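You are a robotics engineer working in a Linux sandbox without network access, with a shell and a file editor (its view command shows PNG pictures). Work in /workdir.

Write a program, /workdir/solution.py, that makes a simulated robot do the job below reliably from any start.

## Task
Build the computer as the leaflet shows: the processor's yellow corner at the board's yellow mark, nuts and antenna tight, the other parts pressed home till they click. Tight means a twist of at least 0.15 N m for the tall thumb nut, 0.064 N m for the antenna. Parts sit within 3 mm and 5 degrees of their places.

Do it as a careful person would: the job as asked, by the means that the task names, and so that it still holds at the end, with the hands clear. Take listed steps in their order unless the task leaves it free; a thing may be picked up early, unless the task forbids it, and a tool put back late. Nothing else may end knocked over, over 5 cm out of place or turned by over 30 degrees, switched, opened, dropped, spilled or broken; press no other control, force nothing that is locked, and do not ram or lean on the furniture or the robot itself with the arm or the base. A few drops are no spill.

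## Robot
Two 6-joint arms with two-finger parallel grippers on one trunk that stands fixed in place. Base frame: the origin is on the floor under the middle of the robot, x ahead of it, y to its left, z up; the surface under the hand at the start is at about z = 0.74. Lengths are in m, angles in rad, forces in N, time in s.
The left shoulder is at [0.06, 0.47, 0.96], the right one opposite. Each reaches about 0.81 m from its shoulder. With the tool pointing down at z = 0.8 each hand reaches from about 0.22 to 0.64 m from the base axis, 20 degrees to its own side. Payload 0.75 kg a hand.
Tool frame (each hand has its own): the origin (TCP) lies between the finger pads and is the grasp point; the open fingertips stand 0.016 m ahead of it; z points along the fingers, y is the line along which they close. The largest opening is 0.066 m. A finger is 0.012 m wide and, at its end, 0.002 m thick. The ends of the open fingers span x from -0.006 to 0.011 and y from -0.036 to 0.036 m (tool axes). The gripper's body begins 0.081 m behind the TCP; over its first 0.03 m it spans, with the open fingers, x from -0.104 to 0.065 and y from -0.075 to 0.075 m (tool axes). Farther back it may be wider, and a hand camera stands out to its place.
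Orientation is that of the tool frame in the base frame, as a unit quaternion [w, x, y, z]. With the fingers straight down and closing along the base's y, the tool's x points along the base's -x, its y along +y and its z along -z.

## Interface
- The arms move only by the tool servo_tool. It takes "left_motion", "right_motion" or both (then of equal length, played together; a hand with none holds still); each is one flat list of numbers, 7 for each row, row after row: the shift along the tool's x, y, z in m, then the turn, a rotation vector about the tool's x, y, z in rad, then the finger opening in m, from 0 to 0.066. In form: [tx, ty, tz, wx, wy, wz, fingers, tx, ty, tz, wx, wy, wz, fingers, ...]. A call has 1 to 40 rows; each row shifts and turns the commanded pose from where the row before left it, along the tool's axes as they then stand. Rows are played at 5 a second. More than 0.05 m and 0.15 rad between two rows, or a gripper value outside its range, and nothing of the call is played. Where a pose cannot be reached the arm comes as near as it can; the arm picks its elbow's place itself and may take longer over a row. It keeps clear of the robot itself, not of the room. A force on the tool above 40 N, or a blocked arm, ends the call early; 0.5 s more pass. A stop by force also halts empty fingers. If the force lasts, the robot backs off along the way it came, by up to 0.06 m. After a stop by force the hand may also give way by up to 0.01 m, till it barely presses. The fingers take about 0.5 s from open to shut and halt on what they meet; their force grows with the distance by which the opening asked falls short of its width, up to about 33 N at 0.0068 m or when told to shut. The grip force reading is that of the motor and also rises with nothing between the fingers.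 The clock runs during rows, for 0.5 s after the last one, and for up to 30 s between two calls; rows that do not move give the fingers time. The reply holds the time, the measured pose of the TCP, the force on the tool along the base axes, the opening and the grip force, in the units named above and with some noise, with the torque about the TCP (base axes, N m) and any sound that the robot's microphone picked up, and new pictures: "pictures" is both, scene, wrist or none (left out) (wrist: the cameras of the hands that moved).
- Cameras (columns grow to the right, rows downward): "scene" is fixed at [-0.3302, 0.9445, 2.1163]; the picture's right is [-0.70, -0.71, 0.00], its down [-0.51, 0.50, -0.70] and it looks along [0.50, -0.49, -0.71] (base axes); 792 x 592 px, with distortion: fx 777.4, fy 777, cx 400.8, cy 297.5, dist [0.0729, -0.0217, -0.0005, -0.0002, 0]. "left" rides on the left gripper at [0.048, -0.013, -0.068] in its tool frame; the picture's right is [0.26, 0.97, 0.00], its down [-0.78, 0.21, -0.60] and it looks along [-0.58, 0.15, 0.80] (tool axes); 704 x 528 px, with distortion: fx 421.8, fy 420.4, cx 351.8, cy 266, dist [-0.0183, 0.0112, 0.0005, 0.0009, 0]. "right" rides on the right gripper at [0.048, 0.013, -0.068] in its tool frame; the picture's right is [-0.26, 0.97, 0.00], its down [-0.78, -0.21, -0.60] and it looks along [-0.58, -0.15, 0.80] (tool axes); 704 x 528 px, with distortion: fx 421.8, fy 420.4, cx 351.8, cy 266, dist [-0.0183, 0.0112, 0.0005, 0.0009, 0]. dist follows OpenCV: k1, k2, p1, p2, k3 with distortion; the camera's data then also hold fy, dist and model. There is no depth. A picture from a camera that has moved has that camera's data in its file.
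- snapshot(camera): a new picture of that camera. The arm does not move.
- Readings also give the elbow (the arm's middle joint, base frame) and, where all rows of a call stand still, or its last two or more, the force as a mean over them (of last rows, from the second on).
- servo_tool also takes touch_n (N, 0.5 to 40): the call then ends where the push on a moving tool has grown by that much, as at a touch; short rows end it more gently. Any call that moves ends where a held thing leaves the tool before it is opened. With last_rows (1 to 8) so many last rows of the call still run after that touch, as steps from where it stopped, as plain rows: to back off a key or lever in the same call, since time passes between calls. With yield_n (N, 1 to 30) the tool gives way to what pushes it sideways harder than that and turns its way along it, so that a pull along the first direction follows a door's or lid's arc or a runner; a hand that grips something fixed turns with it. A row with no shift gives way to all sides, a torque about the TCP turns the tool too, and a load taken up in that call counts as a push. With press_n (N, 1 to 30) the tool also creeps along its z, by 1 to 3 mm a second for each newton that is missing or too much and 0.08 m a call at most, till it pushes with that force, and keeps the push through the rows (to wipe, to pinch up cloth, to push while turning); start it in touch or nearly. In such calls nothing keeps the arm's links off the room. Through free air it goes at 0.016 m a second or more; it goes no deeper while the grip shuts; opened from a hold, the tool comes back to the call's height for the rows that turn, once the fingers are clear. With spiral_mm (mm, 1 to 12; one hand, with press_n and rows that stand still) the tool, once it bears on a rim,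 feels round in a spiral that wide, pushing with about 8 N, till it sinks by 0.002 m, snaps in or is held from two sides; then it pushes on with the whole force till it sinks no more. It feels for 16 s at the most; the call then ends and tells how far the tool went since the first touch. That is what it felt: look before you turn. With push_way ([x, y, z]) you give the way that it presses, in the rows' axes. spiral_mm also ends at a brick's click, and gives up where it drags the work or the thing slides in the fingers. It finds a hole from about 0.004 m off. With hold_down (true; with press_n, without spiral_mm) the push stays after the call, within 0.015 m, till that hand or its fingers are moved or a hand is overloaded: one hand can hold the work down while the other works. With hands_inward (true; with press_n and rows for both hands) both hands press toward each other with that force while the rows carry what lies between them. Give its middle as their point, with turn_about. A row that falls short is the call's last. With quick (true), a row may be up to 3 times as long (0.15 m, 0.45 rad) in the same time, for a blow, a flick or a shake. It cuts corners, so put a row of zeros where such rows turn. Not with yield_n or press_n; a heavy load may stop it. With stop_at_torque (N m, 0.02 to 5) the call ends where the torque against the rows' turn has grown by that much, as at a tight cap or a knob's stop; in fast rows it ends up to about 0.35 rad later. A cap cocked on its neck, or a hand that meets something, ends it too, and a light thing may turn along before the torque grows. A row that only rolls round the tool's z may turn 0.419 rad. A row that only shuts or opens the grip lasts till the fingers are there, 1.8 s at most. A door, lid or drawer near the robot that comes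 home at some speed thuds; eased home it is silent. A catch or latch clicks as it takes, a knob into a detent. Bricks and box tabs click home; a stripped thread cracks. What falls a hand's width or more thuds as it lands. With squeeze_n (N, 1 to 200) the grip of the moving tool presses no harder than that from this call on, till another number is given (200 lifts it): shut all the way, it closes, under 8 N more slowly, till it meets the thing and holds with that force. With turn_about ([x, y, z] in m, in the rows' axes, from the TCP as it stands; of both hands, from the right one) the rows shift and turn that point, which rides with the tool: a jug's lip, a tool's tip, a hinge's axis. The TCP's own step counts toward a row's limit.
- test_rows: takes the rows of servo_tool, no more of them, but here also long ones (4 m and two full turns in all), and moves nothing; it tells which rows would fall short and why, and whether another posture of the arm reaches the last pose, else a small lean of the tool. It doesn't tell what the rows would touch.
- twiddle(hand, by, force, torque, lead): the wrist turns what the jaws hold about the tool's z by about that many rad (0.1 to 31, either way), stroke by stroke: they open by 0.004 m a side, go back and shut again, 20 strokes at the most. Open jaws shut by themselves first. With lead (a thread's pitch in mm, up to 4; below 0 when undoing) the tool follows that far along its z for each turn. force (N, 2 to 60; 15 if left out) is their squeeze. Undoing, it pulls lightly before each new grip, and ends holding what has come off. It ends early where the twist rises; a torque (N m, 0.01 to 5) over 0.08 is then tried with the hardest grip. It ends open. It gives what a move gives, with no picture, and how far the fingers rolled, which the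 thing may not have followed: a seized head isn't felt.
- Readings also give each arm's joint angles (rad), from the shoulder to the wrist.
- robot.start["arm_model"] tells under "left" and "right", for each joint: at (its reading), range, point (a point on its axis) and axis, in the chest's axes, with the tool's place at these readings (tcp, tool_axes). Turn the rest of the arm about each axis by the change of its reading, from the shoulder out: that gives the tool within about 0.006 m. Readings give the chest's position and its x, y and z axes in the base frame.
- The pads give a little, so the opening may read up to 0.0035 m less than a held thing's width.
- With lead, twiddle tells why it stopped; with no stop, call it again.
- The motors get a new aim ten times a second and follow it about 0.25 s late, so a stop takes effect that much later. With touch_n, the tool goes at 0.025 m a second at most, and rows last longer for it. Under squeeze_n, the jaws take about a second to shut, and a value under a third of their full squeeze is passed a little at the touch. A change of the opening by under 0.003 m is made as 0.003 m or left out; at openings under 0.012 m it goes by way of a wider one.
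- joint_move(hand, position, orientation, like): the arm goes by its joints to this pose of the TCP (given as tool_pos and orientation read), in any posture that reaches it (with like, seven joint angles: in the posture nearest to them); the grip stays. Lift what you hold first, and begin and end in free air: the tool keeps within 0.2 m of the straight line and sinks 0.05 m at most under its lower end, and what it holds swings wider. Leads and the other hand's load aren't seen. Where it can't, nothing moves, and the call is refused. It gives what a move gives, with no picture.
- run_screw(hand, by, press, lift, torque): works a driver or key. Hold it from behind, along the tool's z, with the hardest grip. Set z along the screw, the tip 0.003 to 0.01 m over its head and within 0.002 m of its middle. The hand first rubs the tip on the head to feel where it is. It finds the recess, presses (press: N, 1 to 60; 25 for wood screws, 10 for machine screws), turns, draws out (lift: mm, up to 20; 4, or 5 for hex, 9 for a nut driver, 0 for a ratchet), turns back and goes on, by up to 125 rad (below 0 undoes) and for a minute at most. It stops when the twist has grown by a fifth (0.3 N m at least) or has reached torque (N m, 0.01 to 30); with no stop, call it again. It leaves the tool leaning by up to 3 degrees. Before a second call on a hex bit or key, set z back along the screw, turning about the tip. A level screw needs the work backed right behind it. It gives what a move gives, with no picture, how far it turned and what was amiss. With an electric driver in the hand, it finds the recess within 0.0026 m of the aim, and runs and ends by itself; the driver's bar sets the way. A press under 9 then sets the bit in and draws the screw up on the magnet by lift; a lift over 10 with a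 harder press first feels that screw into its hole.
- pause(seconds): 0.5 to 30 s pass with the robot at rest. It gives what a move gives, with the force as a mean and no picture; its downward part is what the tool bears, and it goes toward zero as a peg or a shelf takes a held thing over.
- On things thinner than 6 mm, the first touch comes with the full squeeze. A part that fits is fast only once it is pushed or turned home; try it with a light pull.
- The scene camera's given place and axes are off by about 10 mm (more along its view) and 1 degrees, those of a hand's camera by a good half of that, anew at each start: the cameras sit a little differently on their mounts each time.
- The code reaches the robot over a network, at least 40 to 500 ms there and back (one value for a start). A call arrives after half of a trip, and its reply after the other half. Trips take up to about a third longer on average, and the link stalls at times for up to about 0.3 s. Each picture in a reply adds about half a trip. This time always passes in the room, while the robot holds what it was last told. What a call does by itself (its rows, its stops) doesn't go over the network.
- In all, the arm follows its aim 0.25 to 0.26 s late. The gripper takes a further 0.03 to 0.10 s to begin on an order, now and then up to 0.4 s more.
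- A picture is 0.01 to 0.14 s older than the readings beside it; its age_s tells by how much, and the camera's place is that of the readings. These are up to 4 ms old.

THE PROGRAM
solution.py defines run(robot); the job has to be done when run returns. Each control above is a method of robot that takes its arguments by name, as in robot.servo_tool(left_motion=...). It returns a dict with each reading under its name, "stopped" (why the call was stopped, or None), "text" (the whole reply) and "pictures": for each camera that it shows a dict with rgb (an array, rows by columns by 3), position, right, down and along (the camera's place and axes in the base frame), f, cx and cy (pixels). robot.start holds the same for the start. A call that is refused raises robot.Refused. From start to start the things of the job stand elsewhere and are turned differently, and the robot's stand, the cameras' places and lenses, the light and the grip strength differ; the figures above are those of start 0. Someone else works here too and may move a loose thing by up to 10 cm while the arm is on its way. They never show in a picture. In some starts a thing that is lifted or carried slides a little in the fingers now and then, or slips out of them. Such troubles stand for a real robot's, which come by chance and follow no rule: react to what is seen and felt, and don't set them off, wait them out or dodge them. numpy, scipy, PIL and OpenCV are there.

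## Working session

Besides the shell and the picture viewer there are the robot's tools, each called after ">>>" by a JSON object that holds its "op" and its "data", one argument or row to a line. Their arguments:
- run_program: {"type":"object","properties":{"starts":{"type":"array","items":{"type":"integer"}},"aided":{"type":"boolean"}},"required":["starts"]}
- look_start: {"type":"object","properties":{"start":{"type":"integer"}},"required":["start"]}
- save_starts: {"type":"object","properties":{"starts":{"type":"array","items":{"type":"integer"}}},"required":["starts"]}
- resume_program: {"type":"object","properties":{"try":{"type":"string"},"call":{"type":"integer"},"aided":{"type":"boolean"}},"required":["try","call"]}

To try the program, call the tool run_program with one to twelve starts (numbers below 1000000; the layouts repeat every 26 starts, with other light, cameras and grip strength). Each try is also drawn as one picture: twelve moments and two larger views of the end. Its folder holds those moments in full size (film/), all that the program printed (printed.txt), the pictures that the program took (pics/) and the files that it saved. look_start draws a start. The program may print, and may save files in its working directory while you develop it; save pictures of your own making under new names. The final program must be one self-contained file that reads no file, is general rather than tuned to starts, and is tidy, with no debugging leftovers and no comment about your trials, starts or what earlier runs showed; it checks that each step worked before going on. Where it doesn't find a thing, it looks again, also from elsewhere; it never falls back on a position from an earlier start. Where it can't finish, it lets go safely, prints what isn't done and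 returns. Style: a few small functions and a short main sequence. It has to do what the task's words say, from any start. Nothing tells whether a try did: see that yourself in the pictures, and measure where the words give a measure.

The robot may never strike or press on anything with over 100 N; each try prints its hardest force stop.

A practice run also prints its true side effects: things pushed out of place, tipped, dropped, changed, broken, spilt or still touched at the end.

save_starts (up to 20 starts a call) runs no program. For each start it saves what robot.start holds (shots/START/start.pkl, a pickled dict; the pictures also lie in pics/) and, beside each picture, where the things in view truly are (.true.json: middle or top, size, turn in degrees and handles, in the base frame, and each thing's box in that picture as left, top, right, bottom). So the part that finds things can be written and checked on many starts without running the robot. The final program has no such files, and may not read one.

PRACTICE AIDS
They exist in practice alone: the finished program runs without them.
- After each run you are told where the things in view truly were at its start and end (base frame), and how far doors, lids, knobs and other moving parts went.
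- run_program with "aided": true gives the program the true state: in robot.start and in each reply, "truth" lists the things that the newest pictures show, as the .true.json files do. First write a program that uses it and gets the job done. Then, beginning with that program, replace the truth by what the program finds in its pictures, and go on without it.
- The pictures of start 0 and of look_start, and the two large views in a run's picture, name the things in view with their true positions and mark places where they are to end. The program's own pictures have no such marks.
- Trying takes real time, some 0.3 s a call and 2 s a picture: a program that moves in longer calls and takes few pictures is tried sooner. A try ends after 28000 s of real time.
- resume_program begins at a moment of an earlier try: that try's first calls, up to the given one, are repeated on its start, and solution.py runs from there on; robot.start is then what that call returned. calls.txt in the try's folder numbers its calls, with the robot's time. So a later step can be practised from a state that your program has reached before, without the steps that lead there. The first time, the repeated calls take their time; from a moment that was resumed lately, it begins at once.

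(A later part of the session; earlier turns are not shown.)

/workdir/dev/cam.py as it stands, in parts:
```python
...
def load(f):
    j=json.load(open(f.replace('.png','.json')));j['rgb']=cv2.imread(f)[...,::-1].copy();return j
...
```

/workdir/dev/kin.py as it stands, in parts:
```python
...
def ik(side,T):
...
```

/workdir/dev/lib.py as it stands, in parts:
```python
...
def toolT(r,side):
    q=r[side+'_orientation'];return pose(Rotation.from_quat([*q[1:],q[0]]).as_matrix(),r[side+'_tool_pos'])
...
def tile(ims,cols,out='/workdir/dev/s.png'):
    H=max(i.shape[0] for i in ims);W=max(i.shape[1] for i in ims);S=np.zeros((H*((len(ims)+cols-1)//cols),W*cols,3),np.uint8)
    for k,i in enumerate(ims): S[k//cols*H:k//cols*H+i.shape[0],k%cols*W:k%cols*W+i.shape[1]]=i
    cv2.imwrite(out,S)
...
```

```bash
cd /workdir/dev; cat > t.py <<'E'
from lib import *
import kin
def qr(r): return np.array(r['left_joint angles'])[[0,1,3,4,5,6]]*[-1,1,1,-1,1,-1]
L=[l for l in pickle.load(open(f'../runs/006_start0/log.pkl','rb')) if l['side']=='left']
np.set_printoptions(precision=0,linewidth=200)
print((qr(L[20]['r'])-kin.ik('left',toolT(L[20]['r'],'left')))*1e3)
for j in range(6):
  for o in (0,19):
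    S=[l for l in L if l['tag']=='fr%d'%j][o:o+19];q0=kin.ik('left',S[1]['C'])
    C=np.array([kin.ik('left',l['C'])-q0 for l in S]);Q=np.array([qr(l['r'])-q0 for l in S])
    if j+o==0: print('cmd  ',C[:,j]*1e3)
    print(j,'act',Q[:,j]*1e3, 'others moved',np.ptp(Q[1:],axis=0)*1e3)
L=[l for l in pickle.load(open(f'../runs/007_start0/log.pkl','rb')) if l['side']=='left' and l['tag'] in 'abcd'.join(' ')+'abcd'] if 0 else [l for l in pickle.load(open(f'../runs/007_start0/log.pkl','rb')) if l['side']=='left' and l['tag'] in ('b','c','d')]
q0=kin.ik('left',L[0]['C'])
for l in L[8::2]: print(l['tag'],(kin.ik('left',l['C'])-q0)*1e3,(kin.ik('left',l['C'])-qr(l['r']))*1e3,np.round((np.array(l['r']['left_tool_pos'])-l['C'][:3,3])*1e3,1).tolist())
E
python3 t.py
```

```text
[-0. -1. -1. -1.  1.  3.]
cmd   [-60.   0.   4.   8.  12.   4.  -4. -12. -20. -28. -36. -44. -48. -52. -40. -30. -20. -10.   0.]
0 act [-59.  -3.   0.   4.   9.   5.  -2. -10. -17. -26. -33. -42. -45. -49. -44. -33. -23. -14.  -3.] others moved [58.  7.  3.  1.  0.  4.]
0 act [-56.  -2.   2.   7.  11.   9.   2.  -7. -14. -26. -31. -44. -44. -47. -45. -31. -23. -12.  -5.] others moved [58.  8.  5.  9.  5. 10.]
1 act [-29. -12.  -6.  -6.   2.   2.   2.   2.   2.   1.   1. -10. -12. -17. -17. -17. -17. -17. -15.] others moved [ 1. 19.  5.  0.  9.  0.]
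1 act [-41. -13. -13.  -4.  -2.  -2.  -2.  -2.  -2.  -4. -13. -20. -27. -32. -32. -32. -32. -28. -16.] others moved [ 4. 30.  6.  7.  9. 11.]
2 act [-61.  -9.  -5.  -3.   0.  -2.  -7. -17. -26. -37. -40. -44. -54. -57. -47. -42. -33. -17. -16.] others moved [ 0.  6. 57.  0. 10.  7.]
2 act [-52.  -5.  -1.   4.   4.   6.   4.  -5. -15. -17. -24. -31. -40. -45. -41. -33. -24. -13.  -3.] others moved [ 4.  7. 51.  5.  9.  9.]
3 act [-50.   3.   3.  10.  10.  10.   1.  -8. -15. -22. -31. -38. -46. -46. -39. -32. -20. -10.  -1.] others moved [ 0.  3.  7. 56.  5.  7.]
3 act [-59.  -8.  -8.  -8.  11.  -1. -10. -15. -21. -26. -40. -47. -47. -54. -42. -42. -31. -17.  -7.] others moved [ 2.  1.  2. 65.  4. 10.]
4 act [-38.   9.   9.  19.  19.  16.  16.   7.  -3. -14. -22. -28. -29. -35. -29. -29. -19.  -7.  -2.] others moved [ 0.  2.  7.  0. 54.  0.]
4 act [-45.  -2.   0.   4.   7.   7.   7.  -5. -12. -24. -26. -40. -40. -47. -47. -36. -24. -10.  -7.] others moved [ 2.  0.  1.  7. 54.  9.]
5 act [-58.  -8.  -1.   6.   6.   6.  -1. -13. -20. -27. -34. -41. -48. -48. -41. -36. -23. -16.  -3.] others moved [ 0.  2.  9.  2.  4. 54.]
5 act [-55.  -1.  -1.   8.  13.   8.   3.  -6. -15. -22. -29. -36. -46. -46. -36. -27. -18.  -6.  -6.] others moved [ 0.  2.  2.  7.  5. 59.]
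b [0. 0. 0. 0. 0. 0.] [  2.  -6.  26.   2. -15.  -2.] [1.7, -3.0, 4.1]
c [ 0.  1.  1. -0. -3.  0.] [  2.  -5.  25.   2. -16.  -2.] [1.6, -2.9, 3.9]
c [ 0.  3.  4. -0. -7.  0.] [  2.  -5.  18.   2. -12.  -2.] [1.0, -2.4, 3.0]
c [  0.   6.   7.  -0. -12.   0.] [  2.  -3.  17.   2. -12.  -2.] [0.6, -2.0, 3.2]
c [  0.   8.   9.  -0. -17.   0.] [-0. -0.  7.  2. -6. -2.] [-0.3, -1.1, 1.6]
c [  0.   9.  11.  -0. -20.   0.] [-0.  1.  6.  2. -8. -2.] [-0.0, -0.9, 1.8]
c [  0.   9.  11.  -0. -20.   0.] [-0.  1.  4.  2. -8. -2.] [-0.2, -0.4, 1.3]
c [  3.  15.  -0.   0. -15.   3.] [ 0.  7. -7.  2. -1. -1.] [-1.7, 0.1, 1.2]
c [  5.  21. -11.   0. -10.   5.] [ 2.  9. -5.  2.  2.  0.] [-0.9, -0.9, 3.5]
c [  8.  27. -23.   0.  -4.   8.] [ 3. 14. -9.  2.  3.  1.] [-1.6, -0.6, 4.1]
c [ 10.  33. -34.   0.   1.  10.] [ 1. 13. -8.  2.  3.  0.] [-1.3, -0.5, 3.6]
c [ 10.  33. -34.   0.   1.  10.] [ 1.  9. -5.  2.  1.  0.] [-0.4, -0.7, 3.9]
c [ 11.  30. -29.   0.  -2.  11.] [ 1.  6.  2.  2. -1.  1.] [-0.1, -1.7, 3.8]
c [ 14.  25. -18.   0.  -6.  14.] [ 0. -2. 10.  2. -6.  0.] [0.3, -1.4, 2.1]
c [ 17.  19.  -8.   0. -11.  17.] [ 3. -7.  7.  2. -6.  2.] [-0.7, -1.5, -1.5]
c [ 20.  14.   3.   0. -16.  20.] [  3. -13.  12.   2.  -9.   1.] [-0.6, -1.2, -3.0]
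c [ 21.  11.   8.   0. -18.  21.] [  2. -15.   8.   2.  -6.  -0.] [-1.3, -1.2, -5.6]
c [ 21.  11.   8.   0. -18.  21.] [  2. -13.   7.   2.  -6.  -0.] [-1.2, -0.7, -5.6]
c [ 19.   5.  19.   0. -23.  19.] [ -1. -19.   4.   2.  -2.  -3.] [-1.1, 1.2, -9.5]
c [ 16.  -1.  29.   0. -29.  16.] [ -3. -25.   8.   2.  -5.  -5.] [-0.3, 1.9, -11.3]
c [ 13.  -7.  40.   0. -34.  13.] [ -4. -29.  12.   2.  -7.  -6.] [0.1, 2.2, -12.5]
c [ 11. -12.  51.   0. -38.  11.] [ -4. -35.  10.   2.  -6.  -6.] [-0.3, 3.2, -15.2]
c [ 11. -12.  51.   0. -38.  11.] [ -4. -33.   4.   2.  -5.  -6.] [-1.0, 3.3, -15.8]
c [ 10. -10.  46.   0. -36.  10.] [ -3. -29.  -0.   2.  -3.  -6.] [-1.8, 3.6, -15.1]
c [  7.  -4.  36.   0. -32.   7.] [ -3. -22.  -6.   2.   2.  -5.] [-1.9, 4.1, -13.8]
c [  4.   1.  26.   0. -27.   4.] [ -5. -16.  -2.   2.  -1.  -5.] [-0.9, 2.8, -9.1]
c [  1.   6.  16.  -0. -22.   1.] [-4. -9. -5.  2.  3. -6.] [-0.5, 2.8, -7.1]
c [  0.   9.  11.  -0. -20.   0.] [-3. -6. -4.  2.  1. -5.] [0.2, 2.1, -4.8]
c [  0.   9.  11.  -0. -20.   0.] [-3. -6. -3.  2.  1. -5.] [0.5, 1.6, -4.1]
c [  0.   7.   8.  -0. -15.   0.] [-3. -9. -3.  2.  3. -5.] [-0.0, 1.9, -5.9]
c [  0.   5.   5.  -0. -10.   0.] [ -3. -11.  -6.   2.   4.  -5.] [-0.2, 2.3, -7.4]
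c [ 0.  2.  3. -0. -5.  0.] [ -3. -13.  -4.   2.   0.  -5.] [-0.7, 2.5, -8.0]
c [0. 0. 0. 0. 0. 0.] [ -3. -15.  -2.   2.   2.  -5.] [-0.7, 1.9, -8.7]
c [0. 0. 0. 0. 0. 0.] [ -2. -13.  -0.   2.   0.  -5.] [-0.4, 1.6, -7.7]
d [  0.  18.  19.  -0. -37.   0.] [-2.  2.  6.  2. -5. -5.] [1.4, -0.4, 3.6]
d [  0.  37.  35.  -0. -72.   0.] [-2. 10.  7.  2. -7. -5.] [1.6, -1.0, 7.4]
d [   0.   58.   48.   -0. -106.    0.] [-2. 10. 11.  2. -8. -5.] [2.4, -1.7, 7.9]
```

```bash
cd /workdir/dev; cat > t.py <<'E'
from lib import *
P,obs=pickle.load(open('board.pkl','rb'))
print({k:round(v/1.0137-(3.1 if k[0]=='z' else 0),1) for k,v in P.items()})
L=[l for l in pickle.load(open('../runs/005_start0/log.pkl','rb')) if l['tag']]
def crop(k,x,y,w=176,h=132,s=4):
    p=L[k]['r']['pictures'][L[k]['side']];im=p['rgb'][y-h//2:y+h//2,x-w//2:x+w//2,::-1]
    return cv2.resize(np.clip(255*(im/255.)**.7,0,255).astype(np.uint8),None,fx=s,fy=s,interpolation=cv2.INTER_CUBIC)
tile([crop(49,390,90,240,180,2.2),crop(44,310,180,264,198,2),crop(46,360,290,240,180,2.2),crop(48,345,225,352,264,1.5),crop(49,330,290,264,198,2),crop(57,375,240,176,132,3),crop(42,400,180,176,132,3),crop(36,340,250,264,198,2),crop(38,340,280,264,198,2),crop(41,380,250,264,198,2),crop(28,380,250,480,360,1.1),crop(29,300,210,528,396,1)],3)
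E
python3 t.py
```

```text
{'tx0': np.float64(-169.5), 'tx1': np.float64(79.3), 'ty1': np.float64(-181.3), 'ty0': np.float64(124.6), 'zy': np.float64(4.4), 'px0': np.float64(-162.6), 'px1': np.float64(72.6), 'py1': np.float64(-118.2), 'py0': np.float64(120.2), 'zp': np.float64(13.8), 'pt': np.float64(0.3), 'si': np.float64(21.0), 'so': np.float64(24.9), 'zs': np.float64(19.4), 'zf': np.float64(16.5), 'sg': np.float64(17.9), 't0': np.float64(-18.7), 't1': np.float64(-35.2), 't2': np.float64(18.6), 't3': np.float64(35.2), 'wl': np.float64(58.0), 'wr': np.float64(-58.0), 'dl': np.float64(81.0), 'dr': np.float64(-81.0), 'rx': np.float64(-2.1), 'ri': np.float64(66.1), 'rj': np.float64(2.4), 'rl': np.float64(69.3), 'rw': np.float64(4.6), 'zr': np.float64(20.6), 'zre': np.float64(20.6), 'gx': np.float64(-90.1), 'gy': np.float64(20.0), 'gj': np.float64(2.7), 'gi': np.float64(45.2), 'gw': np.float64(4.5), 'gl': np.float64(48.3), 'zg': np.float64(20.7), 'zge': np.float64(20.6), 'bx': np.float64(-150.0), 'by': np.float64(35.0), 'bj': np.float64(2.6), 'bi': np.float64(17.7), 'bw': np.float64(4.5), 'bl': np.float64(20.9), 'zb': np.float64(20.6), 'zbe': np.float64(20.6), 'hx': np.float64(-122.0), 'hy': np.float64(-96.0), 'hi': np.float64(31.6), 'hj': np.float64(11.7), 'hl': np.float64(34.9), 'hw': np.float64(13.9), 'zh': np.float64(16.4), 'ux': np.float64(-80.2), 'uy': np.float64(-154.9), 'ui': np.float64(2.9), 'uj': np.float64(6.5), 'ua': np.float64(7.9), 'ub': np.float64(11.9), 'zu': np.float64(16.3), 'st': np.float64(46.0), 'sr0': np.float64(4.9), 'zt0': np.float64(21.9), 'sr': np.float64(3.0), 'zt': np.float64(35.8), 'cx': np.float64(19.9), 'cy': np.float64(-151.4), 'ci': np.float64(35.6), 'cl': np.float64(41.9), 'cw': np.float64(27.4), 'cs': np.float64(15.5), 'cj': np.float64(4.7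), 'zc': np.float64(26.4), 'ax': np.float64(-140.1), 'ay': np.float64(-154.9), 'ar0': np.float64(5.8), 'za0': np.float64(14.3), 'ar': np.float64(2.8), 'za': np.float64(21.4)}
```

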